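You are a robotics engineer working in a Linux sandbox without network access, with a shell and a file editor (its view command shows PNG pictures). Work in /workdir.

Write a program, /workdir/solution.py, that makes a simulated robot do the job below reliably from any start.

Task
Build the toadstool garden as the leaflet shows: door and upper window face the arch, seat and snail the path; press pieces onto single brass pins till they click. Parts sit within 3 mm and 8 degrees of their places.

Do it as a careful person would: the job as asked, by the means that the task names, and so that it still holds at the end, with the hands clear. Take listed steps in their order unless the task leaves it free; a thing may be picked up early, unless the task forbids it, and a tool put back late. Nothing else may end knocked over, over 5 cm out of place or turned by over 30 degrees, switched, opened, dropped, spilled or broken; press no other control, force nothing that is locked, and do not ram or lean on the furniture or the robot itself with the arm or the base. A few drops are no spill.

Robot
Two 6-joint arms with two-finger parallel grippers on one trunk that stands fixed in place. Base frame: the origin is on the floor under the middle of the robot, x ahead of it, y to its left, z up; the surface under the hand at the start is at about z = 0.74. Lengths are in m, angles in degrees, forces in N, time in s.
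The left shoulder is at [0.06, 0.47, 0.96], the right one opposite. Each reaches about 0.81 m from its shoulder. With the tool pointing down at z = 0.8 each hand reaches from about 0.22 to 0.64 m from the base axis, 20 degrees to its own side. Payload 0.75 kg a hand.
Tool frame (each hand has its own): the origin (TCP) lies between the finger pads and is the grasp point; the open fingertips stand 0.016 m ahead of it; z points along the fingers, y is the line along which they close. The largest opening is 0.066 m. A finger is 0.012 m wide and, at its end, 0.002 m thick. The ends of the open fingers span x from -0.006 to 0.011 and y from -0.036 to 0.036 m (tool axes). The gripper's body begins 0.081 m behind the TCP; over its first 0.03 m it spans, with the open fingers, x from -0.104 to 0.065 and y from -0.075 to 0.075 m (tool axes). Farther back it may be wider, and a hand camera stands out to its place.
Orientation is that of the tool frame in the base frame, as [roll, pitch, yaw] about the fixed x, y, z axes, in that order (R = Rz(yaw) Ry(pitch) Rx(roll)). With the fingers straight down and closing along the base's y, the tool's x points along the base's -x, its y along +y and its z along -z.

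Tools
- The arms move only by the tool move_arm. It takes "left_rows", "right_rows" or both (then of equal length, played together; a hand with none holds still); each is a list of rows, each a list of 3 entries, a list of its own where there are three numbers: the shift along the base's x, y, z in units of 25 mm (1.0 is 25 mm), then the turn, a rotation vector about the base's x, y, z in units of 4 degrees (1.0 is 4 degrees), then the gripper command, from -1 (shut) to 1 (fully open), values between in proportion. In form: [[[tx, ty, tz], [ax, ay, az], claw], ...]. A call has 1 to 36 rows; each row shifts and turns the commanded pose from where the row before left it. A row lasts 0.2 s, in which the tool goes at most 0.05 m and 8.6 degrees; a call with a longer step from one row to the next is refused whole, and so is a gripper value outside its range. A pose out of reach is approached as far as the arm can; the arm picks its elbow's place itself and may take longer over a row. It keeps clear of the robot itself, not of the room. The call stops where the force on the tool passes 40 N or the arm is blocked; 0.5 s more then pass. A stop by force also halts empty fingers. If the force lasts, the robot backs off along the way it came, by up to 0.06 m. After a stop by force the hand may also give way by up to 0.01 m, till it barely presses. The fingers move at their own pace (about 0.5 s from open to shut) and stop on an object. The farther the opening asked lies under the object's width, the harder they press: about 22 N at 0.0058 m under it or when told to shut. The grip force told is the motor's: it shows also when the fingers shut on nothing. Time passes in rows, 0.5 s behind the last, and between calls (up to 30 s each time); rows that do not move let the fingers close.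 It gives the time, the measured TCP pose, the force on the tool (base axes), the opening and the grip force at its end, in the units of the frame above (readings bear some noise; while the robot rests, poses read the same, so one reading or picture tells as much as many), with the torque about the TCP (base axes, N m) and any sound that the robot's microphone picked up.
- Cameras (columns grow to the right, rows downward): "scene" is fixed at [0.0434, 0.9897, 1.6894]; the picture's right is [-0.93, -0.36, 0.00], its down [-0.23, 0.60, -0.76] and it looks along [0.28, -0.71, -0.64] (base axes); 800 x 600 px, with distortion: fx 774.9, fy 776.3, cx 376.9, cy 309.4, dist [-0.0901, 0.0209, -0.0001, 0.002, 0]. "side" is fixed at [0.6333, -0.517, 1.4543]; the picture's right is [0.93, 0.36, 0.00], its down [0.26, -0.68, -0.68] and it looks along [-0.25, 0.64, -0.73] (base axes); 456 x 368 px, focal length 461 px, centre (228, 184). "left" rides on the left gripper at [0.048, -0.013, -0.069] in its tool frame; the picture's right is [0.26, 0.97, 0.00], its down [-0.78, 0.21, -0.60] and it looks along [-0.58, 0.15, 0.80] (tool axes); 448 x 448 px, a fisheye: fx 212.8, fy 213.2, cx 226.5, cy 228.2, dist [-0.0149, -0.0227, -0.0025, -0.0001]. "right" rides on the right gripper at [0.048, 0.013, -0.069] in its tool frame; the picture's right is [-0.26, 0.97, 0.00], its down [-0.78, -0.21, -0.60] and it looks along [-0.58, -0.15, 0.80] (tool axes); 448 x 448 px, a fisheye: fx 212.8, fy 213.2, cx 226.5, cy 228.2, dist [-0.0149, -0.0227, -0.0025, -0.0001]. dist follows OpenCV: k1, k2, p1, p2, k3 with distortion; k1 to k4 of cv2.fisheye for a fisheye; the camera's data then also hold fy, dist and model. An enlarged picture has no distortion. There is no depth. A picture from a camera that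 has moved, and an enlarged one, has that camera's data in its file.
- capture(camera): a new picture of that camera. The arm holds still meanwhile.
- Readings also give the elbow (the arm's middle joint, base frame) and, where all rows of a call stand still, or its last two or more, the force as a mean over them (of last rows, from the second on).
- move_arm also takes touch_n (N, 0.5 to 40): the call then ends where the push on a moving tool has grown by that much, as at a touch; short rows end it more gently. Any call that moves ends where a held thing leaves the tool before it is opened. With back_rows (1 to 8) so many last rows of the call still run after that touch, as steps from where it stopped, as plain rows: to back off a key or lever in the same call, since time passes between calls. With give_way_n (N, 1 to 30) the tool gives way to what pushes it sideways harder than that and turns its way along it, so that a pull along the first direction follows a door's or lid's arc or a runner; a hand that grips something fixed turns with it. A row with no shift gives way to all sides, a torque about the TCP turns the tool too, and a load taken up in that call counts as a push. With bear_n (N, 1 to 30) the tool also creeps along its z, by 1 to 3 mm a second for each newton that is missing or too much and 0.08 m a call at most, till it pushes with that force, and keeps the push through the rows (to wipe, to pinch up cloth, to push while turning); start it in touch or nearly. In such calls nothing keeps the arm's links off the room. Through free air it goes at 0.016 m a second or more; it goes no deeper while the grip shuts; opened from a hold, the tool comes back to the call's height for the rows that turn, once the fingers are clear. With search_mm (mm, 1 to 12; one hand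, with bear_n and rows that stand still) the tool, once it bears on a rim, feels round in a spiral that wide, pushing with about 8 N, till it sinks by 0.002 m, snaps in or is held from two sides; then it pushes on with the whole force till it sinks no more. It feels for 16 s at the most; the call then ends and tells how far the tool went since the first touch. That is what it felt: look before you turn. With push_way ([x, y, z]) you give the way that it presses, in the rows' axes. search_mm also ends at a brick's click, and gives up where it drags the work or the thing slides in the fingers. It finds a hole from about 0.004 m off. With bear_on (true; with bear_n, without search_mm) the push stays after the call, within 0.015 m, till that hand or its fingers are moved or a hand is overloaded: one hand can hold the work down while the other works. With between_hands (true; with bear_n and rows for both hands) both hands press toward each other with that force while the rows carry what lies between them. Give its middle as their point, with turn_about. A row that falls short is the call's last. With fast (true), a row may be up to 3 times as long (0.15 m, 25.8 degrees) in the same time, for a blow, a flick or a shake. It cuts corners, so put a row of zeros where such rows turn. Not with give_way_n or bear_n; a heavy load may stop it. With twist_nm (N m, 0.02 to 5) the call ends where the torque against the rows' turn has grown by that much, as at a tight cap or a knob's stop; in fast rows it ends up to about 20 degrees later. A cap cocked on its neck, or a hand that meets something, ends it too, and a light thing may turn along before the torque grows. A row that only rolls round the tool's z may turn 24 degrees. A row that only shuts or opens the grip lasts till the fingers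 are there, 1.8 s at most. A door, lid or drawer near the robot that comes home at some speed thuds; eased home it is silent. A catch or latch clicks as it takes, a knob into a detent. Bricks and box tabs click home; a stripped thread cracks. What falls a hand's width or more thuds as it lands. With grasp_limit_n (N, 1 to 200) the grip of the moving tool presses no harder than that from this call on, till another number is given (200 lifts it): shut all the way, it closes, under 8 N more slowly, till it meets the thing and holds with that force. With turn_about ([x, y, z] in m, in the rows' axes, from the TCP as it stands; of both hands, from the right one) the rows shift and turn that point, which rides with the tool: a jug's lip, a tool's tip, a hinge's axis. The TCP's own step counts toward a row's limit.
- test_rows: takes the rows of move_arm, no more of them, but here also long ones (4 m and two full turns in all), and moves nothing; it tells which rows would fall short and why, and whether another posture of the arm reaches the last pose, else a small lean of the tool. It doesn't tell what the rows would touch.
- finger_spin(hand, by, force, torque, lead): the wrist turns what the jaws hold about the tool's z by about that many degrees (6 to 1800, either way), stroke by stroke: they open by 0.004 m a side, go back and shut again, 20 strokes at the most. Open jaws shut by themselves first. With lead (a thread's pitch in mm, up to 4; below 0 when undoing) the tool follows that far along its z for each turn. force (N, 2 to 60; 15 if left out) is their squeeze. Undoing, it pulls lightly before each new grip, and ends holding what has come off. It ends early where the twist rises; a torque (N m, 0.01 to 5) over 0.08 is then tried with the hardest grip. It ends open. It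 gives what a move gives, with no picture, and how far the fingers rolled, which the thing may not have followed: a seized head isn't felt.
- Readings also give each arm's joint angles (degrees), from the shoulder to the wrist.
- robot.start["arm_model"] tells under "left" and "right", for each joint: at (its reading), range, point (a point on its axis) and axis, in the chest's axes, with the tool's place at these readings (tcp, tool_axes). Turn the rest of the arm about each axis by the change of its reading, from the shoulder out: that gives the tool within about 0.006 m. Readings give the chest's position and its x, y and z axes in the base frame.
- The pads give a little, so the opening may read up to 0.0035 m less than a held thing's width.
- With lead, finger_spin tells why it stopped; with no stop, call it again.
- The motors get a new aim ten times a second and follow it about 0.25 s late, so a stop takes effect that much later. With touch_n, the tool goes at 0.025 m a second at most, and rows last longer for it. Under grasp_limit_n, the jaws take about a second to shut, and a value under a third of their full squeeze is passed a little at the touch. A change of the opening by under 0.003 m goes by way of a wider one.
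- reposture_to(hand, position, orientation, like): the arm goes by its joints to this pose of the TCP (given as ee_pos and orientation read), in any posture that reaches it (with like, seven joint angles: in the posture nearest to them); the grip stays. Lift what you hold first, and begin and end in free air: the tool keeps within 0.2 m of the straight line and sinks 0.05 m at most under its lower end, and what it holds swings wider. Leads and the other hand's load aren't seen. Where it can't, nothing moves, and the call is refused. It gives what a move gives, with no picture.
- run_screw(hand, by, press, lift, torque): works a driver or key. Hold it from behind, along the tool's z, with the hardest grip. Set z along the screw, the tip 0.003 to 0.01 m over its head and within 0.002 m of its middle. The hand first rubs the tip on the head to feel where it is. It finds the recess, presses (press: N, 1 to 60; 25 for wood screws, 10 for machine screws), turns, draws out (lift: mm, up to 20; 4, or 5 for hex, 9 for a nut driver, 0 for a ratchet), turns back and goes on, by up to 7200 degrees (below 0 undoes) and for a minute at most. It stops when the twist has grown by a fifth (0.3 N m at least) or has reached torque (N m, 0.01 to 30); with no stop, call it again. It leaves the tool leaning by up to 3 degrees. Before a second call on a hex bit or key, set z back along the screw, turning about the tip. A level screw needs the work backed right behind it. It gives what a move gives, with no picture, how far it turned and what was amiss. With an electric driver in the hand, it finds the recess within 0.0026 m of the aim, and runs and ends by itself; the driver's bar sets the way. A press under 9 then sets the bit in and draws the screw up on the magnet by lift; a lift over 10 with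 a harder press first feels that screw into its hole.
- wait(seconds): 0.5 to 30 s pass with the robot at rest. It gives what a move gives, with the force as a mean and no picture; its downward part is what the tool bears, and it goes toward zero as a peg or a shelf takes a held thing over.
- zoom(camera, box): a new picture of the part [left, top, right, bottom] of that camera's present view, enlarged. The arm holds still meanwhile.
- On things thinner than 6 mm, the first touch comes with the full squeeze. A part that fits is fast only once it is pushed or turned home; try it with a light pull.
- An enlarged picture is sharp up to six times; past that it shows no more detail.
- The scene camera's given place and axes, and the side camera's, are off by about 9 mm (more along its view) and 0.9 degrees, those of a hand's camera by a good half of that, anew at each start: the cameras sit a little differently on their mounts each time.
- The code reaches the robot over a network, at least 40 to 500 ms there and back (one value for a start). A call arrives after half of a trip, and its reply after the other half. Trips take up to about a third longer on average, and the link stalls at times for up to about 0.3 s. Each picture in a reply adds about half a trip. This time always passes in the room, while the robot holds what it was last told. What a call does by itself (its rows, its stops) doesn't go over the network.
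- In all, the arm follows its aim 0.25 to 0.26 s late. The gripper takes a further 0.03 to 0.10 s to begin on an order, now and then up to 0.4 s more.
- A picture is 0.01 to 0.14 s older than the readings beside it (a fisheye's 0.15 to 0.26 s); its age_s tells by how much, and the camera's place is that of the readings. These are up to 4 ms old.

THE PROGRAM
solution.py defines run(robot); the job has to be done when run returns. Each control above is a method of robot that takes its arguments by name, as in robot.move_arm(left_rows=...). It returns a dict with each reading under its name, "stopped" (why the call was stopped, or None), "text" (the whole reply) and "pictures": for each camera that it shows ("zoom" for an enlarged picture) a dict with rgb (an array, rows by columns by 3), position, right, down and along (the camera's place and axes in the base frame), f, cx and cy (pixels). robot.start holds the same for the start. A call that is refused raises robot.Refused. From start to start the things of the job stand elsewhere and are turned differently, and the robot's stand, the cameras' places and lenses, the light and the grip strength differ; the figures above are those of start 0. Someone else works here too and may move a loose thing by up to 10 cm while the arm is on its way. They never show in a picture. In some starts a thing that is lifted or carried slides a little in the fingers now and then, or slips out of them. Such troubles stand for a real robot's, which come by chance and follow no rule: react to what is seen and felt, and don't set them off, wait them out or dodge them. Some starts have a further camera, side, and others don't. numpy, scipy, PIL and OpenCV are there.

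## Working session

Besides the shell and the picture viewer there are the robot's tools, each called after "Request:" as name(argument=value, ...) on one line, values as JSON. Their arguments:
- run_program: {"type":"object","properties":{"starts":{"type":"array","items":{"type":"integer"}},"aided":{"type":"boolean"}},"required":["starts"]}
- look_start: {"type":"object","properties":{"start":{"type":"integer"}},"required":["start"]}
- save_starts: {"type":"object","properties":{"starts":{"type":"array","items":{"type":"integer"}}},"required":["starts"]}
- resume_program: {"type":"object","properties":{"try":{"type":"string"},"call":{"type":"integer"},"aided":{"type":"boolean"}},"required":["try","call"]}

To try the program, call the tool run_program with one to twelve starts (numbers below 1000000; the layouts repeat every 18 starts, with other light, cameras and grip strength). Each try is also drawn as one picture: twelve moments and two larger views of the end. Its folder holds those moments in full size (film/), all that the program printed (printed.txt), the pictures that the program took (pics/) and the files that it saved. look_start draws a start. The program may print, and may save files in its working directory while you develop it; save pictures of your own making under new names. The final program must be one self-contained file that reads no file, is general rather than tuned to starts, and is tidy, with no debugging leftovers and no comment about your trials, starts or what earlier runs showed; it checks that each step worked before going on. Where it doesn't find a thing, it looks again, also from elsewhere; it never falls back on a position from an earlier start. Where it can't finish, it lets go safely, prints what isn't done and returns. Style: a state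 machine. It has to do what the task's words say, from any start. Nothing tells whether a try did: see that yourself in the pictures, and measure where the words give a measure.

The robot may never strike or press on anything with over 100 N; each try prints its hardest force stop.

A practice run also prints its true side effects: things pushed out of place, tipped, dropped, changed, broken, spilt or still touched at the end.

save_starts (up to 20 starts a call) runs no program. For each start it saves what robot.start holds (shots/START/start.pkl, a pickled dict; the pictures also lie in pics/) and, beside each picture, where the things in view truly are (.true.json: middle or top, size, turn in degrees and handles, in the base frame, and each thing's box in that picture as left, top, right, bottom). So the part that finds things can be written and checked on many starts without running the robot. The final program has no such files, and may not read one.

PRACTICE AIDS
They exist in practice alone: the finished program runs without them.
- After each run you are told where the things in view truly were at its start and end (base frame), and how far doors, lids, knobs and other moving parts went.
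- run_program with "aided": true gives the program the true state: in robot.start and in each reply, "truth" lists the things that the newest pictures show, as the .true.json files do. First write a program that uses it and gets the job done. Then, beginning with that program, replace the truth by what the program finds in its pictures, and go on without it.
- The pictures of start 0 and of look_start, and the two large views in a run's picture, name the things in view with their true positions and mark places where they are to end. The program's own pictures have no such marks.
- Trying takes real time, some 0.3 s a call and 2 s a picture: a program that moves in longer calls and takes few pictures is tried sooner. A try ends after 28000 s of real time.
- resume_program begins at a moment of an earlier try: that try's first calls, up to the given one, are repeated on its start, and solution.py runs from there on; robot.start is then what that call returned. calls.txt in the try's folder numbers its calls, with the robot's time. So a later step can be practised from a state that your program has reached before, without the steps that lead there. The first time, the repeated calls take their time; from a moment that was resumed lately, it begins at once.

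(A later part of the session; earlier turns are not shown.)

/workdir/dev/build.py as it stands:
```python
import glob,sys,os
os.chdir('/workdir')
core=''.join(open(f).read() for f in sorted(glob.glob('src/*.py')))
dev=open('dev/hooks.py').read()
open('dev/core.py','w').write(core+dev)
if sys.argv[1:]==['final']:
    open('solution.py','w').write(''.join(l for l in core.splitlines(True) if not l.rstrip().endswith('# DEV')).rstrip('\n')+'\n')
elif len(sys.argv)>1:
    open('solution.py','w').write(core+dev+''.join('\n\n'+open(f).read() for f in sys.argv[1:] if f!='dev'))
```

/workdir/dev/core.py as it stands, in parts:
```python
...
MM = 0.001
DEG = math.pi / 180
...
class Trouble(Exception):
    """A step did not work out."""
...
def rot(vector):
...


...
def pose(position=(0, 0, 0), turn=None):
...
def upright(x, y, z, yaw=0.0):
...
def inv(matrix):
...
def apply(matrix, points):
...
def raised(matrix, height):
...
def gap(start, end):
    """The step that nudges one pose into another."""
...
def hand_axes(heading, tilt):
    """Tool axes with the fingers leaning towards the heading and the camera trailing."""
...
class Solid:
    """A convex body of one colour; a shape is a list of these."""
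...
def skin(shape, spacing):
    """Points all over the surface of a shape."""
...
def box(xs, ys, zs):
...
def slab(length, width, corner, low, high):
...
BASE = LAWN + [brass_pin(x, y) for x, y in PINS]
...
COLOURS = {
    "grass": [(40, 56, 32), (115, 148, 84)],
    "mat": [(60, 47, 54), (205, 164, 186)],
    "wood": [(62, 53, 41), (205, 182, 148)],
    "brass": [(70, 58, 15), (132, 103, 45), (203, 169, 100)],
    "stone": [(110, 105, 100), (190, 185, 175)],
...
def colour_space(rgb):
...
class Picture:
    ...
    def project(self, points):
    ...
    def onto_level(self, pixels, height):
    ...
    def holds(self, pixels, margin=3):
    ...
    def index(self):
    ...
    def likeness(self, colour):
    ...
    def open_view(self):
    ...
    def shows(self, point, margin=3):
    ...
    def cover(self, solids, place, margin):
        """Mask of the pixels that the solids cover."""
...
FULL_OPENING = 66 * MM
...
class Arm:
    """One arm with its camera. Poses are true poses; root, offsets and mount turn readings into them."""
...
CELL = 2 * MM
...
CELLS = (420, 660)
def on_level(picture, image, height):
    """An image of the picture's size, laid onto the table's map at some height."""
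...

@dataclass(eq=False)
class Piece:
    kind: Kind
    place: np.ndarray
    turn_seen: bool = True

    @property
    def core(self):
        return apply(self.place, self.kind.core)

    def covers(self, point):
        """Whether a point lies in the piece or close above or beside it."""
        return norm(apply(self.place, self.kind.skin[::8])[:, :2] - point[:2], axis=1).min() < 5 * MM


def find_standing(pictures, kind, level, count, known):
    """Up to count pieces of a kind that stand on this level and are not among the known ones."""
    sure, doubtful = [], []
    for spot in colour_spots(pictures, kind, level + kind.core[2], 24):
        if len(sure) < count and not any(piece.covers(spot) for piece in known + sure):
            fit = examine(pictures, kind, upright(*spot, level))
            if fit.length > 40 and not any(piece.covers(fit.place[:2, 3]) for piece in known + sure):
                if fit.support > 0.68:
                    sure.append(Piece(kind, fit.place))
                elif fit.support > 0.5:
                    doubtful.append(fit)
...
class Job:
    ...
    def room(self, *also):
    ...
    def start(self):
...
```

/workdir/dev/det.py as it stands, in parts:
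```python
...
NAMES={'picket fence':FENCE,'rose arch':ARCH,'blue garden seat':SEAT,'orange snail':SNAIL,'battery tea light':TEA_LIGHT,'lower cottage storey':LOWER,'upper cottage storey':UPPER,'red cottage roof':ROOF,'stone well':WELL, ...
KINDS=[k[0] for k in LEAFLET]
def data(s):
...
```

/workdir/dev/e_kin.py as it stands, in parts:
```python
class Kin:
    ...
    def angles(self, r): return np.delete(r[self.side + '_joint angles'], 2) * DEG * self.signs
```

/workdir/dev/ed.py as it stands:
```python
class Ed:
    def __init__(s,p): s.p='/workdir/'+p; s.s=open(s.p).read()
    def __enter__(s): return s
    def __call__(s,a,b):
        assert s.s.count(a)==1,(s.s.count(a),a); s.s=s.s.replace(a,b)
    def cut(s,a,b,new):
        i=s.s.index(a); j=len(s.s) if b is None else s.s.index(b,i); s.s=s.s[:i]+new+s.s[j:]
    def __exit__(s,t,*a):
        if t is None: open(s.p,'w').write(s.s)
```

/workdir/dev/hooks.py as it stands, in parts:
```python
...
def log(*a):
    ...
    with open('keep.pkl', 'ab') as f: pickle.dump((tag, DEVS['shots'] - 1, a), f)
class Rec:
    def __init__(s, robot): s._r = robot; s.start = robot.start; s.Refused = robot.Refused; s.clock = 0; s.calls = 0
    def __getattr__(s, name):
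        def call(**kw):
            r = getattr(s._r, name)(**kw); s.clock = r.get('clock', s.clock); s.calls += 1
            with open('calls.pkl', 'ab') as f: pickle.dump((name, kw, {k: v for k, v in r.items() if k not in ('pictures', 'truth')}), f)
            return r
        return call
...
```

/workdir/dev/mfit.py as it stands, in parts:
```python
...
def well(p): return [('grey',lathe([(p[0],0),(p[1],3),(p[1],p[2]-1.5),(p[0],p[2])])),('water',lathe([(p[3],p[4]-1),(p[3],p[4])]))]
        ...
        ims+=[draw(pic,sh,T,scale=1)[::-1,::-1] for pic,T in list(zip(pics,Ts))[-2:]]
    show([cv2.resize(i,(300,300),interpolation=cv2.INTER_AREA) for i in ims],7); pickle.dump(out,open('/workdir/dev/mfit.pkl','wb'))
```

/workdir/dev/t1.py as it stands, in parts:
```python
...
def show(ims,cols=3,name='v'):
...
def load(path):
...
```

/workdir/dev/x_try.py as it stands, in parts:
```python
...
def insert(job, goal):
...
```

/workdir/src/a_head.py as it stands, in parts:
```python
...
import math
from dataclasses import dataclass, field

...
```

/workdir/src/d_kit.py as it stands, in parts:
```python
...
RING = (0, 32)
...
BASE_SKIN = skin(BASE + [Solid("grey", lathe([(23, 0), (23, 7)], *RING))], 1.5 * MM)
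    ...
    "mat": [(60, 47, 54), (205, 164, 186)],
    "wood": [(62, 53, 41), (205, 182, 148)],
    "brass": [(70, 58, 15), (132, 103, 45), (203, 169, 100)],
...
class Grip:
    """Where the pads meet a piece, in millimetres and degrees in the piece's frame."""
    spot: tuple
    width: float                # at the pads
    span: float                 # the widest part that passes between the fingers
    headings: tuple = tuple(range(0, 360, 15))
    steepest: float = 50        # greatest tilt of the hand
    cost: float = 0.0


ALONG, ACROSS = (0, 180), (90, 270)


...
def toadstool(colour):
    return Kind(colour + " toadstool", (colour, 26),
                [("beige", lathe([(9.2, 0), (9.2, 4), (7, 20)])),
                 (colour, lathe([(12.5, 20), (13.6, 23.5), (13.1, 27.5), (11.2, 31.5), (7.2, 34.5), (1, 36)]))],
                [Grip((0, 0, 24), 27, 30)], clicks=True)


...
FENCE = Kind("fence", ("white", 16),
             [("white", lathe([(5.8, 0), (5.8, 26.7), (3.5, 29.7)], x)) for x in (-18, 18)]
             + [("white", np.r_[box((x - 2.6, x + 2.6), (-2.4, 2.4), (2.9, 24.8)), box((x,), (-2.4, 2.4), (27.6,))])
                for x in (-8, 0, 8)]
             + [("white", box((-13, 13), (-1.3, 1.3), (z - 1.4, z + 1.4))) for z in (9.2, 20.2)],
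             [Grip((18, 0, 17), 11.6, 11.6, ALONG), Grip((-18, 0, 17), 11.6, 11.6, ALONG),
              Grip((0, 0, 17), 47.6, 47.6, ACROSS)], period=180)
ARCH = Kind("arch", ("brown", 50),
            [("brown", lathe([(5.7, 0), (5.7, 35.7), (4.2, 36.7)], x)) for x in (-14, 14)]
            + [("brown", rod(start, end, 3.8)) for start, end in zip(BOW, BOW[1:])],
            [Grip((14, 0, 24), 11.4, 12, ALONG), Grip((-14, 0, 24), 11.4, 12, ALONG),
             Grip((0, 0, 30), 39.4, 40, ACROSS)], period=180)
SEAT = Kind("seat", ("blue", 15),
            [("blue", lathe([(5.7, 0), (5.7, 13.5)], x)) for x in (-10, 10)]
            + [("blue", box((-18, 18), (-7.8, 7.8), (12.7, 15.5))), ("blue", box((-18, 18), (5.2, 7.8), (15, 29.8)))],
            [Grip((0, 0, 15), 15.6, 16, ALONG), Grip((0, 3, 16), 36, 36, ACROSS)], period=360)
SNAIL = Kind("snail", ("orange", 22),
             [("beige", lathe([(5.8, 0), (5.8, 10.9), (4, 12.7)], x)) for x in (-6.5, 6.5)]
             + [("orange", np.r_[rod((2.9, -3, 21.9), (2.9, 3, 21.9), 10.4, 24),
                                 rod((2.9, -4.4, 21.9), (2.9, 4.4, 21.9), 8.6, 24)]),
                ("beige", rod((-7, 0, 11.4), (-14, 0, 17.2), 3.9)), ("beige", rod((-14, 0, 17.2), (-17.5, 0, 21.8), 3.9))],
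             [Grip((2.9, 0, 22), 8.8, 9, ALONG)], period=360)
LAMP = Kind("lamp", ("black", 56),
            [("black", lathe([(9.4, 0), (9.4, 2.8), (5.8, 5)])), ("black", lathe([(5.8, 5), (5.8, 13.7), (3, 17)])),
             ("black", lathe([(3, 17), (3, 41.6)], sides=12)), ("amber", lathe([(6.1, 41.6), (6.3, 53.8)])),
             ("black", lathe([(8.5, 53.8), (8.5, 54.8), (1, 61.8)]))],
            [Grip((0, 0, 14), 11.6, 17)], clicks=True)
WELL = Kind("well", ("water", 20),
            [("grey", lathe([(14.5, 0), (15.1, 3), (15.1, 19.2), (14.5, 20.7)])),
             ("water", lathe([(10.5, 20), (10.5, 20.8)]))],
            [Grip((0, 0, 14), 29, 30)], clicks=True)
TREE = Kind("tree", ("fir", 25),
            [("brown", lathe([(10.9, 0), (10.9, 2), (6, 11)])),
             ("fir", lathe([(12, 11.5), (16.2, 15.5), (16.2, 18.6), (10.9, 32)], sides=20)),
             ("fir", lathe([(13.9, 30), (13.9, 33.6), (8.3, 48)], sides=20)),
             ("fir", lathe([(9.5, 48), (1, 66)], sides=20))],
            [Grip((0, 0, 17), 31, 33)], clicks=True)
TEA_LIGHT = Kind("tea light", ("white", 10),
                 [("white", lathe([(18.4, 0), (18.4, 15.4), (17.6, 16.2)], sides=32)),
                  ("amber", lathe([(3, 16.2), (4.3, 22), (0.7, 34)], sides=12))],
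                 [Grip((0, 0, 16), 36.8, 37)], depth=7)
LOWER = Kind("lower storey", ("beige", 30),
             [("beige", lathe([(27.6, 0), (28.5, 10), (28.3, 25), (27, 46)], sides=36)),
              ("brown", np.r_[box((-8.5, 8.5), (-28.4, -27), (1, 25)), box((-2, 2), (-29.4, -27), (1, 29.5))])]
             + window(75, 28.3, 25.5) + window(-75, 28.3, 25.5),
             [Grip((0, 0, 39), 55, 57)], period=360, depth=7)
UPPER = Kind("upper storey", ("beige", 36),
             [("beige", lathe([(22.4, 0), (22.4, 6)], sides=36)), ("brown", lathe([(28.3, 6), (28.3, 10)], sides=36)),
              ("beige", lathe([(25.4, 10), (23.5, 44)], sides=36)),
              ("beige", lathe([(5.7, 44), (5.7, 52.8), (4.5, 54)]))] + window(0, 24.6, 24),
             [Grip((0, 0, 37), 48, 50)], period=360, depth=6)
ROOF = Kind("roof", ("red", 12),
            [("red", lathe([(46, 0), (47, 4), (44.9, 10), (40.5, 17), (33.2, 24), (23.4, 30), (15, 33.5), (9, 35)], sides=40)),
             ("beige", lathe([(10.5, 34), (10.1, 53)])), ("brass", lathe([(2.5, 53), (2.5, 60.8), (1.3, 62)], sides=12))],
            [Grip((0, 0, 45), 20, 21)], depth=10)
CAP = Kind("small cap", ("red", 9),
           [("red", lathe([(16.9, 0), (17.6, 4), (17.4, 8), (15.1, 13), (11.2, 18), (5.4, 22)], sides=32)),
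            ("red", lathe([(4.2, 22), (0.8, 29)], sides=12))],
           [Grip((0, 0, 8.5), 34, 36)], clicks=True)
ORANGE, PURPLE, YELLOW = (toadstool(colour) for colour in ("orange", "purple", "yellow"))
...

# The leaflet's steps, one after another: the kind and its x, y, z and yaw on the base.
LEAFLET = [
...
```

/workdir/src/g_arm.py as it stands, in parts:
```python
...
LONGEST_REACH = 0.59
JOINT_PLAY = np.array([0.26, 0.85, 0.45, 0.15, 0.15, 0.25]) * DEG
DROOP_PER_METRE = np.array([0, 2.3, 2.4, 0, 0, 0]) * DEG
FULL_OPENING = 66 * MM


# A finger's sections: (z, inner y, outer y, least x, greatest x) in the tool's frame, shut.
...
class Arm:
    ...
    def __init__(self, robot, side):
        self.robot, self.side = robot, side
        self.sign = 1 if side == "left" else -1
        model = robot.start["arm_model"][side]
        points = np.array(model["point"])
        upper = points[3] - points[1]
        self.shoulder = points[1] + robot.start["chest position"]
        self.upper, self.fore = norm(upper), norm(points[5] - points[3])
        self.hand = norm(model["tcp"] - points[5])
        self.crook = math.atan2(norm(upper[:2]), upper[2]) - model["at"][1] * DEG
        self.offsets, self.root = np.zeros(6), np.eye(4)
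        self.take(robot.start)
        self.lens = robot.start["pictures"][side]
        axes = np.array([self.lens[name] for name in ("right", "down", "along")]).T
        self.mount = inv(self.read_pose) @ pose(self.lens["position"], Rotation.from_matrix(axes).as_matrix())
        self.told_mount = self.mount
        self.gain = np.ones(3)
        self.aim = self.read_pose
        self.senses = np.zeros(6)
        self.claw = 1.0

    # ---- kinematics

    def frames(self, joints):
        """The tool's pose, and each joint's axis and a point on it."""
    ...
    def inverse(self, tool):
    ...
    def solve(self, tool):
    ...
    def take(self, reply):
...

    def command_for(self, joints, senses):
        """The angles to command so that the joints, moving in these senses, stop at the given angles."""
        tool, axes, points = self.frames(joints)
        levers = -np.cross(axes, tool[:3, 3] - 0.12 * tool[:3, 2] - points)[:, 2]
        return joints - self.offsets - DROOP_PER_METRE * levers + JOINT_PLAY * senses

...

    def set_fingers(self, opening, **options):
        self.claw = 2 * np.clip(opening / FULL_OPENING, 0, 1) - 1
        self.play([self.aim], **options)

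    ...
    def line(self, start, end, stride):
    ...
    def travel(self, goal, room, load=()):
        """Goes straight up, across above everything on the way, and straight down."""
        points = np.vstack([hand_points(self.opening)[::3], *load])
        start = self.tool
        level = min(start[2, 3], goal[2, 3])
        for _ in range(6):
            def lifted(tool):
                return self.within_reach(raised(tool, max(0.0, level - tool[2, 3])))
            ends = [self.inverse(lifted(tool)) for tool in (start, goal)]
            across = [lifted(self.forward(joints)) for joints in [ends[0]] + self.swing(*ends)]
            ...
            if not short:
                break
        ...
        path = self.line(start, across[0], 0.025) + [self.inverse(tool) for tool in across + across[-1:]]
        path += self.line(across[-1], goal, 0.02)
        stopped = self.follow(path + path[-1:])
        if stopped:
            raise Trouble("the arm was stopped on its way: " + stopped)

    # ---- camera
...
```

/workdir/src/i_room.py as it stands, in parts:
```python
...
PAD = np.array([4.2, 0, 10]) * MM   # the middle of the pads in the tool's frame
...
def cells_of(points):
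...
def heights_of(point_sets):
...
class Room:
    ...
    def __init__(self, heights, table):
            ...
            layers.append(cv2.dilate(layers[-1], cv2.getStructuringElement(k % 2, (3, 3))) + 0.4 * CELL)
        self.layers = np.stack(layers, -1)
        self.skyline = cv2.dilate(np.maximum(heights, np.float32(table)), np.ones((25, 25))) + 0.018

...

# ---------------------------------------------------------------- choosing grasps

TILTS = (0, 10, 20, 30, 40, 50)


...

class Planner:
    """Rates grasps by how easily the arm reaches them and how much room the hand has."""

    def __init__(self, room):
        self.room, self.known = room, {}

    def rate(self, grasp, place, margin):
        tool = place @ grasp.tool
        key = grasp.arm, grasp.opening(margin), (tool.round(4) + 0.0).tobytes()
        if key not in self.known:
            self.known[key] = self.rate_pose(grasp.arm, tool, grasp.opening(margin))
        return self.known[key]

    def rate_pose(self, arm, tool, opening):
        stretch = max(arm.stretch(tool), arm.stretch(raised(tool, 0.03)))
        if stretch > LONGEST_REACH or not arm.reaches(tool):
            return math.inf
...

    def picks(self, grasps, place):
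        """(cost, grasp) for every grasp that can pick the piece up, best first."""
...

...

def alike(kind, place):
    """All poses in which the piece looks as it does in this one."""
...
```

```bash
cd /workdir && cat > /tmp/e1.py <<'EOF'
import sys; sys.path.insert(0,'/workdir/dev')
from ed import Ed
with Ed('src/g_arm.py') as e:
    e("JOINT_PLAY = np.array([0.26, 0.85, 0.45, 0.15, 0.15, 0.25]) * DEG\n",
      "JOINT_PLAY = np.array([0.2, 0.68, 0.38, 0.12, 0.12, 0.18]) * DEG    # friction lets a command lead its joint by this\n"
      "JOINT_STIFFNESS = np.array([45, 255, 230, 10, 37, 10])             # N m per radian\n")
    e("FULL_OPENING = 66 * MM\n\n", "FULL_OPENING = 66 * MM\nTRIAL_SHIFTS = box(*[np.linspace(-1, 1, 13)] * 3)\n")
    e("        self.senses = np.zeros(6)\n        self.claw", "        self.lead = np.zeros(6)\n        self.claw")
    e.cut("    def command_for(", "    def set_fingers(", '''    def command_for(self, joints, lead):
        """The angles to command so that the joints stop at the given angles."""
        tool, axes, points = self.frames(joints)
        levers = -np.cross(axes, tool[:3, 3] - 0.12 * tool[:3, 2] - points)[:, 2]
        return joints - self.offsets - DROOP_PER_METRE * levers + lead

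    def play(self, commands, **options):
        """Runs through commanded poses."""
        rows = []
        for command in commands:
            step = gap(self.aim, command).round(7)
            count = int(max(norm(step[:3]) / 0.048, norm(step[3:]) / (8.4 * DEG))) + 1
            step /= count
            rows += [[(step[:3] / 0.025).tolist(), (step[3:] / (4 * DEG)).tolist(), float(self.claw)]] * count
            self.aim = command
        for first in range(0, len(rows), 36):
            self.take(self.robot.move_arm(**{self.side + "_rows": rows[first:first + 36]}, **options))
            self.clicked |= "heard: snap" in self.reply["text"]
            heard(self.reply)  # DEV
            if self.reply["stopped"]:
                self.forget_aim()
                raise Trouble("the arm was stopped: " + self.reply["stopped"])

    def forget_aim(self):
        """Reckons the commanded pose from the readings, after the robot has changed it by itself."""
        self.lead = np.zeros(6)
        self.aim = self.frames(self.command_for(self.joints, self.lead))[0]

    def follow(self, path, trimmed=False):
        """Moves through joint angles, taking up each joint's play where it turns round.

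        A trimmed move also makes up for what the joints miss their aim by now.
        """
        trim = (self.solve(self.aim) - self.command_for(self.joints, self.lead)) * trimmed
        commands, before = [], self.joints
        for joints in path + path[-1:]:
            self.lead = np.clip(self.lead + (joints - before) * JOINT_PLAY / (0.1 * DEG), -JOINT_PLAY, JOINT_PLAY)
            commands.append(self.frames(self.command_for(joints, self.lead) + trim)[0])
            before = joints
        self.play(commands)

    def slide(self, tool, stride=10 * MM):
        """A short and straight move."""
        self.follow(self.line(self.tool, tool, stride), trimmed=True)

    def slopes(self, point):
        """How a point of the tool's frame shifts, and how the tool turns, with each joint."""
        tool, axes, pivots = self.frames(self.joints)
        return np.c_[np.cross(axes, apply(tool, point) - pivots), axes]

    def urge(self, command, touching):
        """Changes the commanded pose a little and notes how far each command then leads its joint."""
        lead, before = self.lead + self.solve(command) - self.solve(self.aim), self.joints
        self.play([command])
        moved = self.joints - before
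        self.lead = lead - moved
        if not touching:
            self.lead = np.where(np.abs(moved) > 0.08 * DEG, np.sign(moved) * JOINT_PLAY,
                                 np.clip(self.lead, -JOINT_PLAY, JOINT_PLAY))

    def miss(self, tool, point):
        return apply(tool, point) - apply(self.tool, point)

    def steer(self, tool, point, touching=False):
        """Brings a point of the tool's frame to where it is in this pose, above all sideways.

        Rows that turn the tool scatter, so this is a pure shift, chosen with the joints' play in mind.
        """
        slopes = self.slopes(point)
        per_shift = np.linalg.inv(slopes)[:3]
        wanted = np.r_[self.miss(tool, point), gap(self.tool, tool)[3:]]
        leeway = np.array([0.15 * MM, 0.15 * MM, 0.6 * MM, 1.2 * DEG, 1.2 * DEG, 1.2 * DEG])
        best = wanted[:3]
        for spread in np.array([12, 4, 1.2, 0.3]) * MM:
            shifts = best + spread * TRIAL_SHIFTS
            leads = self.lead + shifts @ per_shift
            slack = np.clip(leads, -JOINT_PLAY, JOINT_PLAY)
            costs = ((((leads - slack) @ slopes - wanted) / leeway) ** 2).sum(1)
            costs += (((slack - self.lead) / (0.7 * DEG)) ** 2).sum(1)
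            best = shifts[costs.argmin()]
        self.urge(pose(best) @ self.aim, touching)
        log('    steer', wanted[:3] / MM, best / MM, '->', self.miss(tool, point) / MM, gap(self.tool, tool)[3:] / DEG)  # DEV

    def descend(self, tool, point, tolerance):
        """Comes down to a pose in short steps, and hardly at all while the point is off to a side."""
        for _ in range(20):
            miss = self.miss(tool, point)
            aside, height = norm(miss[:2]), -miss[2]
            if aside < tolerance and height < 0.8 * MM:
                return True
            stride = 1.5 * MM if aside > tolerance + height / 10 else min(height / 2 + 1.5 * MM, 10 * MM)
            self.steer(raised(tool, max(height - stride, 0)), point)
        return False

    def press(self, point, force):
        """Bears straight down at a point of the tool's frame."""
        torques = -force * self.slopes(point)[:, 2]
        lead = torques / JOINT_STIFFNESS + JOINT_PLAY * np.tanh(torques / 0.05)
        self.urge(self.frames(self.solve(self.aim) + lead - self.lead)[0], touching=True)

''')
    e("        self.claw = 1.0\n", "        self.claw = 1.0\n        self.clicked = False\n")
    e("        self.senses = np.zeros(6)\n        self.aim = self.frames(self.command_for(self.inverse(tool), self.senses))[0]",
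      "        self.lead = np.zeros(6)\n        self.aim = self.frames(self.command_for(self.inverse(tool), self.lead))[0]")
    e('''        path += self.line(across[-1], goal, 0.02)
        stopped = self.follow(path + path[-1:])
        if stopped:
            raise Trouble("the arm was stopped on its way: " + stopped)
''', '''        self.follow(path + self.line(across[-1], goal, 0.02))
''')
with Ed('dev/hooks.py') as e:
    e("class Rec:", '''def heard(reply):
    lines = [l for l in reply['text'].split('\\n') if l and not l.startswith(('left_', 'right_', 'clock', 'chest'))]
    if lines or reply['stopped']: log('   !', reply['stopped'], lines)
class Rec:''')
with Ed('src/d_kit.py') as e:
    e.cut("# The leaflet's steps", None, '''
@dataclass(eq=False)
class Slot:
    """Where a piece belongs: the leaflet's step, and x, y, z and yaw on the base."""
    step: int
    kind: Kind
    spot: tuple

    @property
    def place(self):
        return upright(*np.multiply(self.spot, (MM, MM, MM, DEG)))


LEAFLET = [
    Slot(2, FENCE, (-106, -36, 0, 90)), Slot(2, FENCE, (106, -36, 0, 90)),
    Slot(2, FENCE, (-55, -71, 0, 0)), Slot(2, FENCE, (55, -71, 0, 0)), Slot(2, ARCH, (0, -71, 0, 0)),
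    Slot(3, SNAIL, (100, 17, 0, 0)), Slot(3, SEAT, (33, -33, 0, -90)), Slot(3, LAMP, (-28, -35, 0, 0)),
    Slot(4, WELL, (73, -34, 0, 0)), Slot(4, ORANGE, (55, 8, 0, 0)),
    Slot(4, PURPLE, (-70, -36, 0, 0)), Slot(4, YELLOW, (-72, 10, 0, 0)),
    Slot(5, TEA_LIGHT, (*RING, 0, 0)), Slot(5, TREE, (-88, 58, 0, 0)), Slot(5, TREE, (85, 60, 0, 0)),
    Slot(6, LOWER, (*RING, 0, 0)),
    Slot(7, UPPER, (*RING, 40, 0)),
    Slot(8, ROOF, (*RING, 84, 0)), Slot(9, CAP, (*RING, 137, 0)),
]
''')
EOF
python /tmp/e1.py; grep -n "heard\|stopped" runs/012_start14/log.txt | head -3; grep -A28 "ITEM 13" runs/012_start14/log.txt | grep -v shot | cut -c1-170; cat dev/det.py
```

```text
376:561/371   down foot [-0.2  0.   0.   0.1  0.2  0.2] F [-9.9 -4.6  5.9] open 28.1 None ["right joints allow a turn about the tool's z of: [260.0, -80.0]", 'heard: snap']
415:604/406   down foot [-0.6  0.5  1.8 -0.   0.1  0. ] F [-7.9 -4.2  8.9] open 25.9 None ["right joints allow a turn about the tool's z of: [110.0, -230.0]", 'heard: snap']
487:690/469   down foot [ 0.5  0.2  0.8 -0.2 -0.3  0.2] F [-5.  -5.   6.1] open 25.9 None ["right joints allow a turn about the tool's z of: [150.0, -190.0]", 'heard: snap']
738/506 ITEM 13 tree right (0, 0, 17) tilt 30 cost 2.46
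742/508   look 0.67 [ 0.1  0.1  0.3  0.   0.  -0. ]
745/510    settle [ 0.4  0.9 -3.6] [ 0.2 -0.   0.2]
746/511    settle [ 1.4 -1.4 -0.1] [ 0.1 -0.3 -0.4]
748/512    settle [-1.6 -0.9 -2.5] [-0.3  0.6 -0. ]
748/513    settle [1.3 1.9 2.1] [ 0.3 -0.4  0.1]
750/514    settle [-0.9 -0.2  0.3] [ 0.  -0.   0.2]
751/515    settle [-1.8 -1.2 -3.1] [-0.3  0.2  0.2]
754/518   shut 30.6 25.2 [-0.2  0.1 -0.2  0.1  0.1 -0.3]
754/519   held 0.45 339 moved [ 0.3  1.8  0.1 -0.6  0.   0.1] open 30.6
756/520   lifted 30.6
760/522   held 0.57 246 moved [ 0.3 -0.  -0.  -0.   0.7  0. ] open 30.6
760/522   lawn [-0.2 -0.8 -0.5  0.1 -0.1 -0.2]
760/522    settle [-2.2  0.2 -8.5] [-0.  -0.6 -0. ]
762/523    settle [ 2.1 -2.   1.4] [ 0.1 -0.5 -0. ]
763/524    settle [-0.2  0.5  1. ] [ 0.2  0.  -0. ]
764/525    settle [-0.8 -0.4 -2. ] [-0.1  0.3 -0. ]
765/526    settle [0.3 1.8 0.7] [-0.1 -0.5  0. ]
766/527    settle [-0.2 -0.7 -0.3] [0.1 0.3 0.1]
767/529   held 0.57 245 moved [ 0.   0.  -0.  -0.   0.1  0. ] open 30.6
767/529   lawn [-0.4 -0.5 -0.1  0.1  0.1 -0.2]
767/529    settle [0.  0.8 0.5] [ 0.1  0.  -0. ]
768/530    settle [-0.8  0.5 -0.3] [-0.1  0.1  0. ]
769/531    settle [-0.7  0.  -2.3] [ 0.1 -0.2  0.2]
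770/532    settle [-1.2 -0.2 -1.5] [-0.2  0.1  0. ]
from t1 import *
import glob
NAMES={'picket fence':FENCE,'rose arch':ARCH,'blue garden seat':SEAT,'orange snail':SNAIL,'battery tea light':TEA_LIGHT,'lower cottage storey':LOWER,'upper cottage storey':UPPER,'red cottage roof':ROOF,'stone well':WELL,'tiny yellow toadstool':YELLOW,'tiny purple toadstool':PURPLE,'tiny orange toadstool':ORANGE}
KINDS=[k[0] for k in LEAFLET]
def data(s):
    return load(sorted(glob.glob(f'/workdir/runs/0[01][81]_start{s}/data.pkl'))[-1])
if __name__=='__main__':
  res={}
  for s in map(int,sys.argv[1:]):
    D=data(s); pics=[x['pic'] for x in D['shots'] if x['tag']=='survey']; lv=D['base'][2,3]-0.018; t=time.time(); line=[]; res[s]=[]
    known=[]
    for k in (ROOF,UPPER,LOWER,TEA_LIGHT,TREE,CAP,WELL,SEAT,PURPLE,YELLOW,ORANGE,SNAIL,LAMP,ARCH,FENCE):
        n=KINDS.count(k); fs=find_standing(pics,k,lv,n,known); known+=fs
        tr=[x for x in D['truth'] if NAMES.get(x['name']) is k]
        def tag(f):
            if not tr: return ''
            x=min(tr,key=lambda x:norm(f.place[:2,3]-x['centre'][:2]))
            if norm(f.place[:2,3]-x['centre'][:2])>0.014: return 'x'
            return 'Y' if k.period and abs(wrap(yaw_of(f.place)-x['yaw']*DEG,k.period))>6*DEG else ''
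        line.append(k.name[:3]+','.join(f'{fit_shape(best_views(pics,f.core),k.shape,f.place,UPRIGHT,(2,)).support*100:.0f}'+tag(f) for f in fs)+'?'*(n-len(fs))); res[s]+=[(k.name,f.place) for f in fs]
    print(s,round(time.time()-t,1),'|'.join(line))
  pickle.dump(res,open('det.pkl','wb'))
```

```bash
cd /workdir && cat > /tmp/e2.py <<'EOF'
import sys; sys.path.insert(0,'/workdir/dev')
from ed import Ed
with Ed('src/i_room.py') as e:
    e("class Room:", '''def carve_clutter(pictures, table, known):
    """Heights of all that is neither table nor one of the known (shape, place) pairs.

    Space is free where some picture looks through it onto the table or a known thing.
    """
    sights = []
    for picture in pictures:
        bare = cv2.blur(np.maximum(picture.likeness("mat"), picture.likeness("wood")), (3, 3)) > 0.35
        for shape, place in known:
            if picture.holds(picture.project(place[:3, 3]), -150):
                bare |= picture.cover(shape, place, 5)
        bare = cv2.morphologyEx(bare.astype(np.uint8), cv2.MORPH_CLOSE, np.ones((7, 7)))
        sights.append((bare + 1) * picture.open_view)
    heights, solid = np.zeros(CELLS[::-1], np.float32), True
    for height in np.arange(0.005, 0.2, 0.01):
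        seen = np.max([on_level(picture, sight, table + height) for picture, sight in zip(pictures, sights)], 0)
        solid = solid & ((seen == 1) | (seen == 0) & (height < 0.09))
        heights[solid] = table + height + 0.01
    return cv2.morphologyEx(heights, cv2.MORPH_OPEN, np.ones((3, 3)))


class Room:''')
with Ed('dev/det.py') as e:
    e("KINDS=[k[0] for k in LEAFLET]","KINDS=[k.kind for k in LEAFLET]")
EOF
python /tmp/e2.py; python dev/build.py; cd dev; python det.py 0 1 2 3 4 6 >/dev/null; cat > carve.py <<'EOF'
from det import *
K={k.name:k for k in KINDS}; R=pickle.load(open('det.pkl','rb')); ims=[]
for s in map(int,sys.argv[1:]):
    D=data(s); pics=[x['pic'] for x in D['shots'] if x['tag']=='survey']; lv=D['base'][2,3]-0.018; t=time.time()
    known=[(K[n].shape,p) for n,p in R[s]]+[(BASE+[Solid('brown',slab(240,170,18,-18,0))],D['base'])]
    H=carve_clutter(pics,lv,known); print(time.time()-t)
    W=[on_level(p,p.open_view.astype(np.float32),lv) for p in pics]; im=sum(on_level(p,p.rgb,lv)*w[...,None] for p,w in zip(pics,W))/(sum(W)[...,None]+1e-3)
    im=np.clip(im,0,255).astype(np.uint8); c=cv2.applyColorMap(np.clip((H-lv)/0.2*255,0,255).astype(np.uint8),cv2.COLORMAP_JET)[...,::-1]; m=H>lv
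    im[m]=im[m]*0.55+c[m]*0.45; ims.append(im.transpose(1,0,2)[::-1,::-1])
show(ims,2)
EOF
python carve.py 0 1 2 4
```

```text
1.1171150207519531
1.0443313121795654
1.0442149639129639
0.980139970779419
```

View /workdir/dev/v.png

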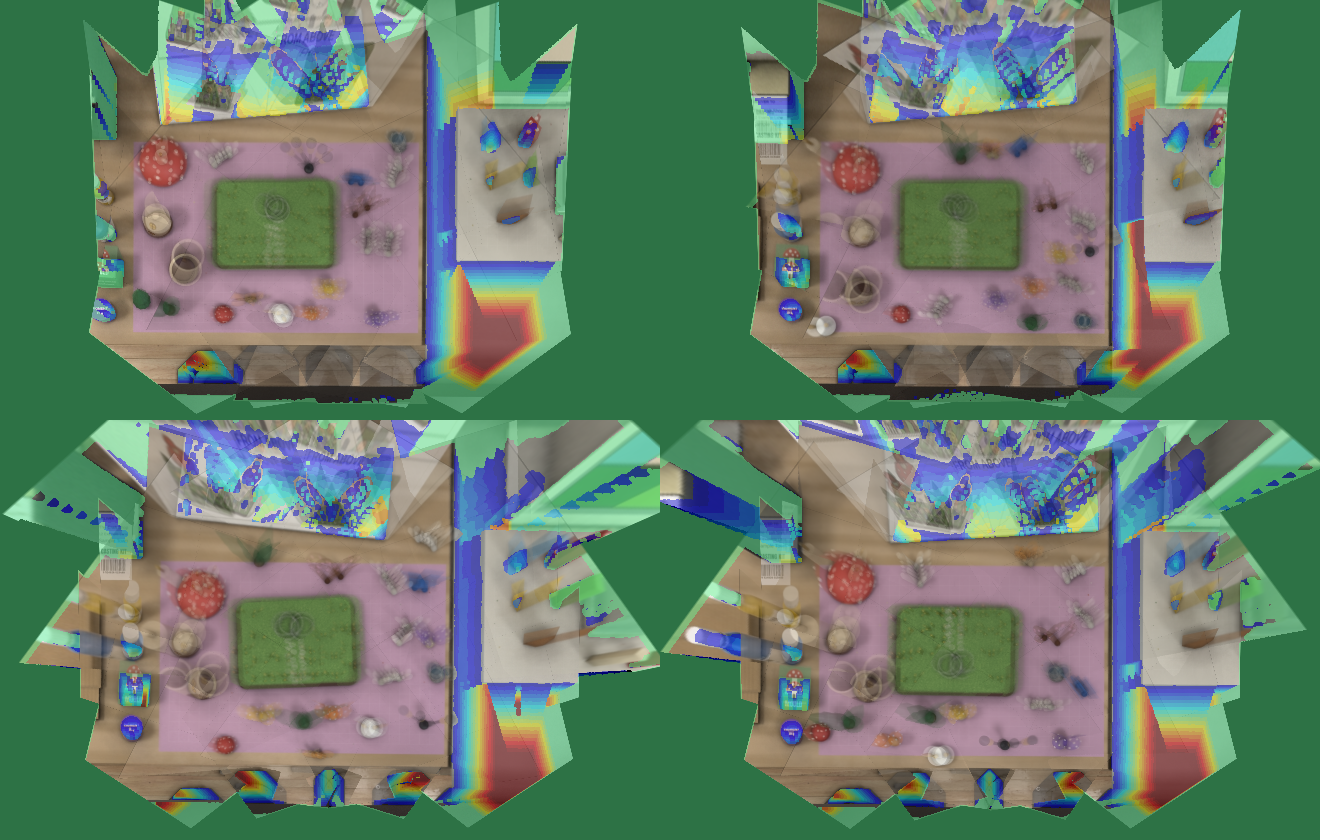

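```bash
cd /workdir/dev && cat > c2.py <<'EOF'
from det import *
ims=[]
for s in (2,4):
    D=data(s); S=[x for x in D['shots'] if x['tag']=='survey']
    for x in S:
        c=x['pic'].onto_level(x['pic'].size/2,0.74)
        if c[1]>0.25 : ims.append(cv2.resize(np.clip(x['pic'].rgb,0,255).astype(np.uint8)[::-1,::-1],(400,400),interpolation=cv2.INTER_AREA))
show(ims,3)
# wood / mat colours
for s in (0,1,2,3,4,6,7):
    D=data(s); pics=[x['pic'] for x in D['shots'] if x['tag']=='survey']; out=[]
    for P in ([(0.68,-0.0,0.74),(0.66,0.1,0.74),(0.66,0.2,0.74),(0.235,0.1,0.74),(0.235,0.2,0.74)],[(0.5,-0.47,0.74),(0.45,-0.5,0.74)],[(0.27,0.0,0.74),(0.27,-0.2,.74)]):
        v=np.array([p.rgb[int(q[1]),int(q[0])] for p in pics for w in P if p.shows(np.array(w),10) for q in [p.project(np.array(w))]])
        if len(v): c=colour_space(v); out.append(f'{np.median(v,0).round()} {np.percentile(c[:,:2],[10,50,90],axis=0).T.round(1).tolist()}')
    print(s,*[o.replace('000000','')[:20]+str(np.array(eval(o[o.index('[['):])).round(1).ravel()) for o in out])
print(colour_space(COLOURS['wood']),colour_space(COLOURS['mat']))
EOF
python c2.py
```

```text
0 [153. 130. 101.] [[1[ 1.4  2.5  2.7 -3.6 -3.5 -1.7] [151. 151. 151.] [[-[-0.4 -0.3  2.4 -3.1 -0.1 -0. ]
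1 [140. 120.  94.] [[1[ 1.5  2.5  2.7 -3.7 -3.3 -1.6] [149. 127. 104.] [[2[ 2.2  2.4  2.5 -2.8 -2.6 -2.5]
2 [152. 128.  97.] [[2[ 2.3  2.5  2.8 -3.6 -3.3 -2.8] [165. 161. 152.] [[0[ 0.4  0.4  2.7 -2.9 -1.1 -0.8] [152. 127. 106.] [[2[ 2.1  2.7  3.9 -5.4 -2.  -1.2]
3 [151. 125.  96.] [[1[ 1.7  2.6  2.9 -3.7 -3.3 -1.9] [94. 77. 61.] [[1.0,[ 1.   2.9  3.7 -3.6 -2.8 -1.4] [153. 132. 105.] [[2[ 2.3  2.4  2.6 -3.3 -2.9 -2.7]
4 [152. 129.  99.] [[2[ 2.   2.5  2.6 -3.6 -3.3 -2.6] [133. 118. 101.] [[0[ 0.8  2.4  4.  -4.  -2.6 -1.2] [175. 140. 160.] [[3[3.3 3.4 3.5 1.6 1.7 1.8]
6 [149. 124. 107.] [[1[ 1.9  2.6  3.1 -3.2 -2.5 -1.1] [157. 153. 140.] [[0[ 0.3  0.4  0.4 -1.2 -1.2 -1. ] [155. 134. 106.] [[2[ 2.1  2.3  2.4 -3.3 -3.1 -2.8]
7 [140. 118.  89.] [[2[ 2.   2.6  2.7 -3.6 -3.4 -2.6] [103.  81.  60.] [[2[ 2.2  3.5  4.9 -5.  -3.7 -2.4] [171. 138. 152.] [[3[3.3 3.4 3.5 1.  1.5 1.8]
[[ 2.16 -2.92 24.9 ]
 [ 1.87 -2.75 31.45]] [[ 3.32  1.6  25.09]
 [ 3.49  1.68 31.68]]
```

View /workdir/dev/v.png

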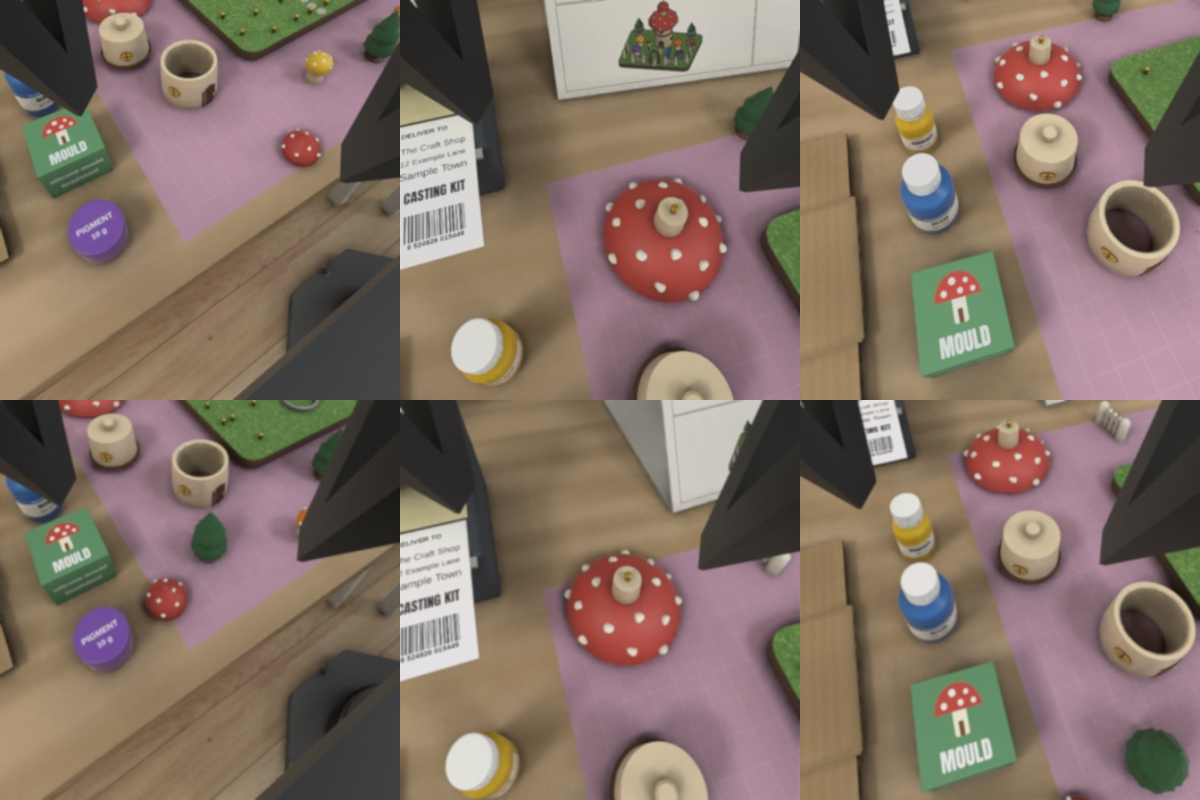

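```bash
cd /workdir && cat > /tmp/e3.py <<'EOF'
import sys; sys.path.insert(0,'/workdir/dev')
from ed import Ed
with Ed('src/d_kit.py') as e:
    e('"wood": [(62, 53, 41), (205, 182, 148)]','"wood": [(63, 53, 40), (213, 182, 142)]')
    e.cut("    span: float  ", "ALONG, ACROSS", '''    headings: tuple = tuple(range(0, 360, 15))
    skew: float = 0             # how far off these headings the hand may come
    flat: bool = False          # the pads turn the piece straight as they shut
    cost: float = 0.0


''')
    e("[Grip((0, 0, 24), 27, 30)]","[Grip((0, 0, 24), 27)]")
    e('''             [Grip((18, 0, 17), 11.6, 11.6, ALONG), Grip((-18, 0, 17), 11.6, 11.6, ALONG),
              Grip((0, 0, 17), 47.6, 47.6, ACROSS)], period=180)''',
      '''             [Grip((-18, 0, 17), 11.6, (0,), 24), Grip((18, 0, 17), 11.6, (180,), 24),
              Grip((18, 0, 17), 11.6, (0,)), Grip((-18, 0, 17), 11.6, (180,)),
              Grip((0, 0, 17), 47.6, ACROSS)], period=180)''')
    e('''            [Grip((14, 0, 24), 11.4, 12, ALONG), Grip((-14, 0, 24), 11.4, 12, ALONG),
             Grip((0, 0, 30), 39.4, 40, ACROSS)], period=180)''',
      '''            [Grip((-14, 0, 22), 11.4, (0,), 36), Grip((14, 0, 22), 11.4, (180,), 36),
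             Grip((14, 0, 24), 11.4, (0,)), Grip((-14, 0, 24), 11.4, (180,)),
             Grip((0, 0, 28), 39.4, ACROSS)], period=180)''')
    e("[Grip((0, 0, 15), 15.6, 16, ALONG), Grip((0, 3, 16), 36, 36, ACROSS)]","[Grip((0, 0, 15), 15.6, ALONG, 24, True), Grip((0, 3, 16), 36, ACROSS)]")
    e("[Grip((2.9, 0, 22), 8.8, 9, ALONG)]","[Grip((2.9, 0, 22), 8.8, ALONG, 24, True), Grip((-4, 0, 22), 34.7, ACROSS, cost=8)]")
    e("Grip((0, 0, 14), 11.6, 17)","Grip((0, 0, 14), 11.6)"); e("Grip((0, 0, 14), 29, 30)","Grip((0, 0, 14), 29)")
    e("17), 31, 33)","17), 31)"); e("36.8, 37)","36.8)"); e("55, 57)","55)"); e("48, 50)","48)"); e("20, 21)","20)"); e("34, 36)","34)")
with Ed('src/i_room.py') as e:
    e("(3, 3)) > 0.35","(3, 3)) > 0.65")
    e("np.arange(0.005, 0.2, 0.01)","np.arange(0.005, 0.1, 0.01)")
    e("solid = solid & ((seen == 1) | (seen == 0) & (height < 0.09))","solid = solid & (seen < 2)")
    e("        self.layers = np.stack(layers, -1)\n","        self.heights, self.layers = heights, np.stack(layers, -1)\n")
    e('''

# ---------------------------------------------------------------- choosing grasps
''','''
    def free_spots(self, radius, count):
        """Roomy places on the table, spread over the part that the arms reach well."""
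        free = cv2.distanceTransform((self.heights < self.table).astype(np.uint8), cv2.DIST_L2, 3) * CELL - radius
        grid = box(np.arange(0.29, 0.63, 0.01), np.arange(-0.32, 0.33, 0.01), (self.table,))
        space = free[cells_of(grid)]
        spots = []
        while len(spots) < count and space.max() > 12 * MM:
            spots.append(grid[space.argmax()])
            space[norm(grid - spots[-1], axis=1) < 0.055] = 0
        return spots


# ---------------------------------------------------------------- choosing grasps
''')
    e.cut("@dataclass(eq=False)\nclass Grasp", "class Planner", '''class Stance:
    """A pose of the hand in a piece's frame, and how wide the piece is between the fingers."""

    def __init__(self, kind, spot, heading, tilt):
        self.tool = pose(spot, hand_axes(heading, tilt)) @ pose(-PAD)
        ahead, across, up = ((kind.skin[::3] - spot) @ rot((0, 0, heading))).T
        between = (up > -9 * MM) & (ahead < 11 * MM + max(0.4 - math.tan(tilt), 0) * up)
        self.span = 2 * np.abs(across[between]).max()

    def opening(self, margin):
        return min(self.span + 2 * margin, FULL_OPENING)


@dataclass(eq=False)
class Grasp:
    arm: Arm
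    spot: np.ndarray
    width: float
    before: Stance      # as the fingers come down
    after: Stance       # once they have shut
    cost: float


@functools.cache
def grasps_of(kind, arms):
    grasps = []
    for grip in kind.grips:
        spot = np.multiply(grip.spot, MM)
        for heading, skew, tilt in itertools.product(grip.headings, np.arange(-grip.skew, grip.skew + 1, 12), TILTS):
            before = Stance(kind, spot, (heading + skew) * DEG, tilt * DEG)
            after = Stance(kind, spot, heading * DEG, tilt * DEG) if grip.flat else before
            cost = grip.cost + ((tilt - 10) / 25) ** 2 + (skew / 12) ** 2 * (1.5 if grip.flat else 0.7)
            grasps += [Grasp(arm, spot, grip.width * MM, before, after, cost) for arm in arms]
    return grasps


@dataclass
class Move:
    """One way to pick a piece up and put it down."""
    cost: float = math.inf
    grasp: Grasp = None
    place: np.ndarray = None
    piece: Piece = None
    slot: Slot = None


def cheapest(moves):
    return min(moves, key=lambda move: move.cost, default=Move())


''')
    e.cut("class Planner", "    def rate_pose", '''class Planner:
    """Rates ways to move one piece by how easily the arms reach and how much room the hand has."""

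    def __init__(self, room, arms, piece):
        self.room, self.piece, self.known = room, piece, {}
        self.grasps = grasps_of(piece.kind, arms)
        self.picks = self.picks_at(piece.place, self.grasps)

    def rate(self, arm, stance, place, margin):
        tool, opening = place @ stance.tool, stance.opening(margin)
        key = arm, round(opening, 3), (tool.round(4) + 0.0).tobytes()
        if key not in self.known:
            self.known[key] = self.rate_pose(arm, tool, opening)
        return self.known[key]

''')
    e.cut("    def picks(self", "def alike", '''    def picks_at(self, place, grasps):
        """The grasps that can pick the piece up from this place, best first."""
        moves = [Move(grasp.cost + self.rate(grasp.arm, grasp.before, place, PICK_MARGIN), grasp) for grasp in grasps]
        return sorted((move for move in moves if move.cost < math.inf), key=lambda move: move.cost)

    def drop(self, grasp, places, cost=0.0):
        """The best of these places to put the piece down."""
        return cheapest(Move(cost + self.rate(grasp.arm, grasp.after, place, DROP_MARGIN), grasp, place, self.piece)
                        for place in places)

    def carry(self, picks, places):
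        best = Move()
        for pick in picks:
            if pick.cost < best.cost:
                best = cheapest([best, self.drop(pick.grasp, places, pick.cost)])
        return best

    def direct(self, slot, goal):
        """The best way straight to the piece's place in the garden."""
        return replace(self.carry(self.picks, alike(slot.kind, goal)), slot=slot)

    def detour(self, goal=None, wanted=lambda place: True):
        """The best way to a wanted place on the table, and from there with a new grasp to the goal, if any."""
        kind, best = self.piece.kind, Move()
        firsts = varied(self.picks)
        if goal is not None:
            lasts = varied(sorted((self.drop(grasp, alike(kind, goal), grasp.cost) for grasp in self.grasps),
                                  key=lambda move: move.cost))
        for spot in self.room.free_spots(kind.radius, 14):
            turns = [upright(*spot, yaw * DEG) for yaw in range(0, 360, 20)]
            for places in [[place] for place in turns] if kind.period else [turns]:
                move = self.carry(firsts, filter_list(wanted, places))
                if move.cost < best.cost and goal is not None:
                    move.cost += min((last.cost + self.rate(last.grasp.arm, last.grasp.before, place, PICK_MARGIN)
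                                      for last in lasts for place in places), default=math.inf)
                best = cheapest([best, move])
        return best


def varied(moves, count=8):
    """The first few possible moves whose grasps differ clearly."""
    chosen = []
    for move in moves:
        if move.cost < math.inf and len(chosen) < count and all(
                move.grasp.arm is not other.grasp.arm or
                norm(gap(move.grasp.after.tool, other.grasp.after.tool)[3:]) > 17 * DEG for other in chosen):
            chosen.append(move)
    return chosen


''')
    e("filter_list(wanted, places)","list(filter(wanted, places))")
    e("TILTS = (0, 10, 20, 30, 40, 50)\n","TILTS = (0, 10, 20, 30, 40, 46, 52)\nPICK_MARGIN, DROP_MARGIN = 4.5 * MM, 2.5 * MM     # between the open fingers and the piece\n")
with Ed('src/a_head.py') as e:
    e("from dataclasses import dataclass, field","from dataclasses import dataclass, replace")
EOF
python /tmp/e3.py; python dev/build.py; cd dev; cat > plan.py <<'EOF'
from det import *
import json
for s in map(int,sys.argv[1:]):
    st=pickle.load(open(f'/workdir/shots/{s}/start.pkl','rb')); arms=tuple(Arm(types.SimpleNamespace(start=st),k) for k in('left','right'))
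    T={}
    for f in glob.glob(f'/workdir/shots/{s}/**/*.true.json',recursive=True):
        t=json.load(open(f)); t=t['things'] if isinstance(t,dict) else t
        for x in t: T[tuple(x['centre'])]=x
    b=[x for x in T.values() if x['name']=='garden base'][0]; base=upright(*b['centre'][:2],0.758,b['yaw']*DEG)
    loose=[Piece(NAMES[x['name']],upright(*x['centre'][:2],0.74,x['yaw']*DEG)) for x in T.values() if x['name'] in NAMES]; built=[]; out=[]; t0=time.time()
    for sl in LEAFLET:
        k=sl.kind; goal=base@sl.place
        Ps=[Planner(Room(heights_of([apply(base,BASE_SKIN)]+[apply(q.place,q.kind.skin) for q in loose+built if q is not p]),0.74),arms,p) for p in loose if p.kind is k]
        if Ps:
            m=cheapest(P.direct(sl,goal) for P in Ps); f=lambda c:'--' if c==math.inf else f'{c:.0f}'; o=k.name[:2]+f(m.cost)
            if m.cost>10:
                d=cheapest(P.detour(goal) for P in Ps); o+='/'+f(d.cost); m=cheapest([m,d])
                out.append(o)
            loose.remove(m.piece or Ps[0].piece)
        built.append(Piece(k,goal))
    print(s,f'{time.time()-t0:.0f}s',' '.join(out))
EOF
python plan.py $(seq 0 17)
```

```text
0 2s se--/--
1 2s sn--/-- se--/6
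2 4s ar--/8 se--/9 pu--/--
3 2s 
4 3s fe--/4 ar--/3 sn--/-- se--/-- we--/--
5 2s 
6 4s fe11/7 pu--/5 ye--/--
7 3s or11/6
8 2s 
9 3s ye10/-- up--/12
10 3s 
11 2s sn--/3 se--/--
12 2s or11/9
13 2s se--/6
14 2s 
15 2s ye--/--
16 2s se--/7
17 2s 
```

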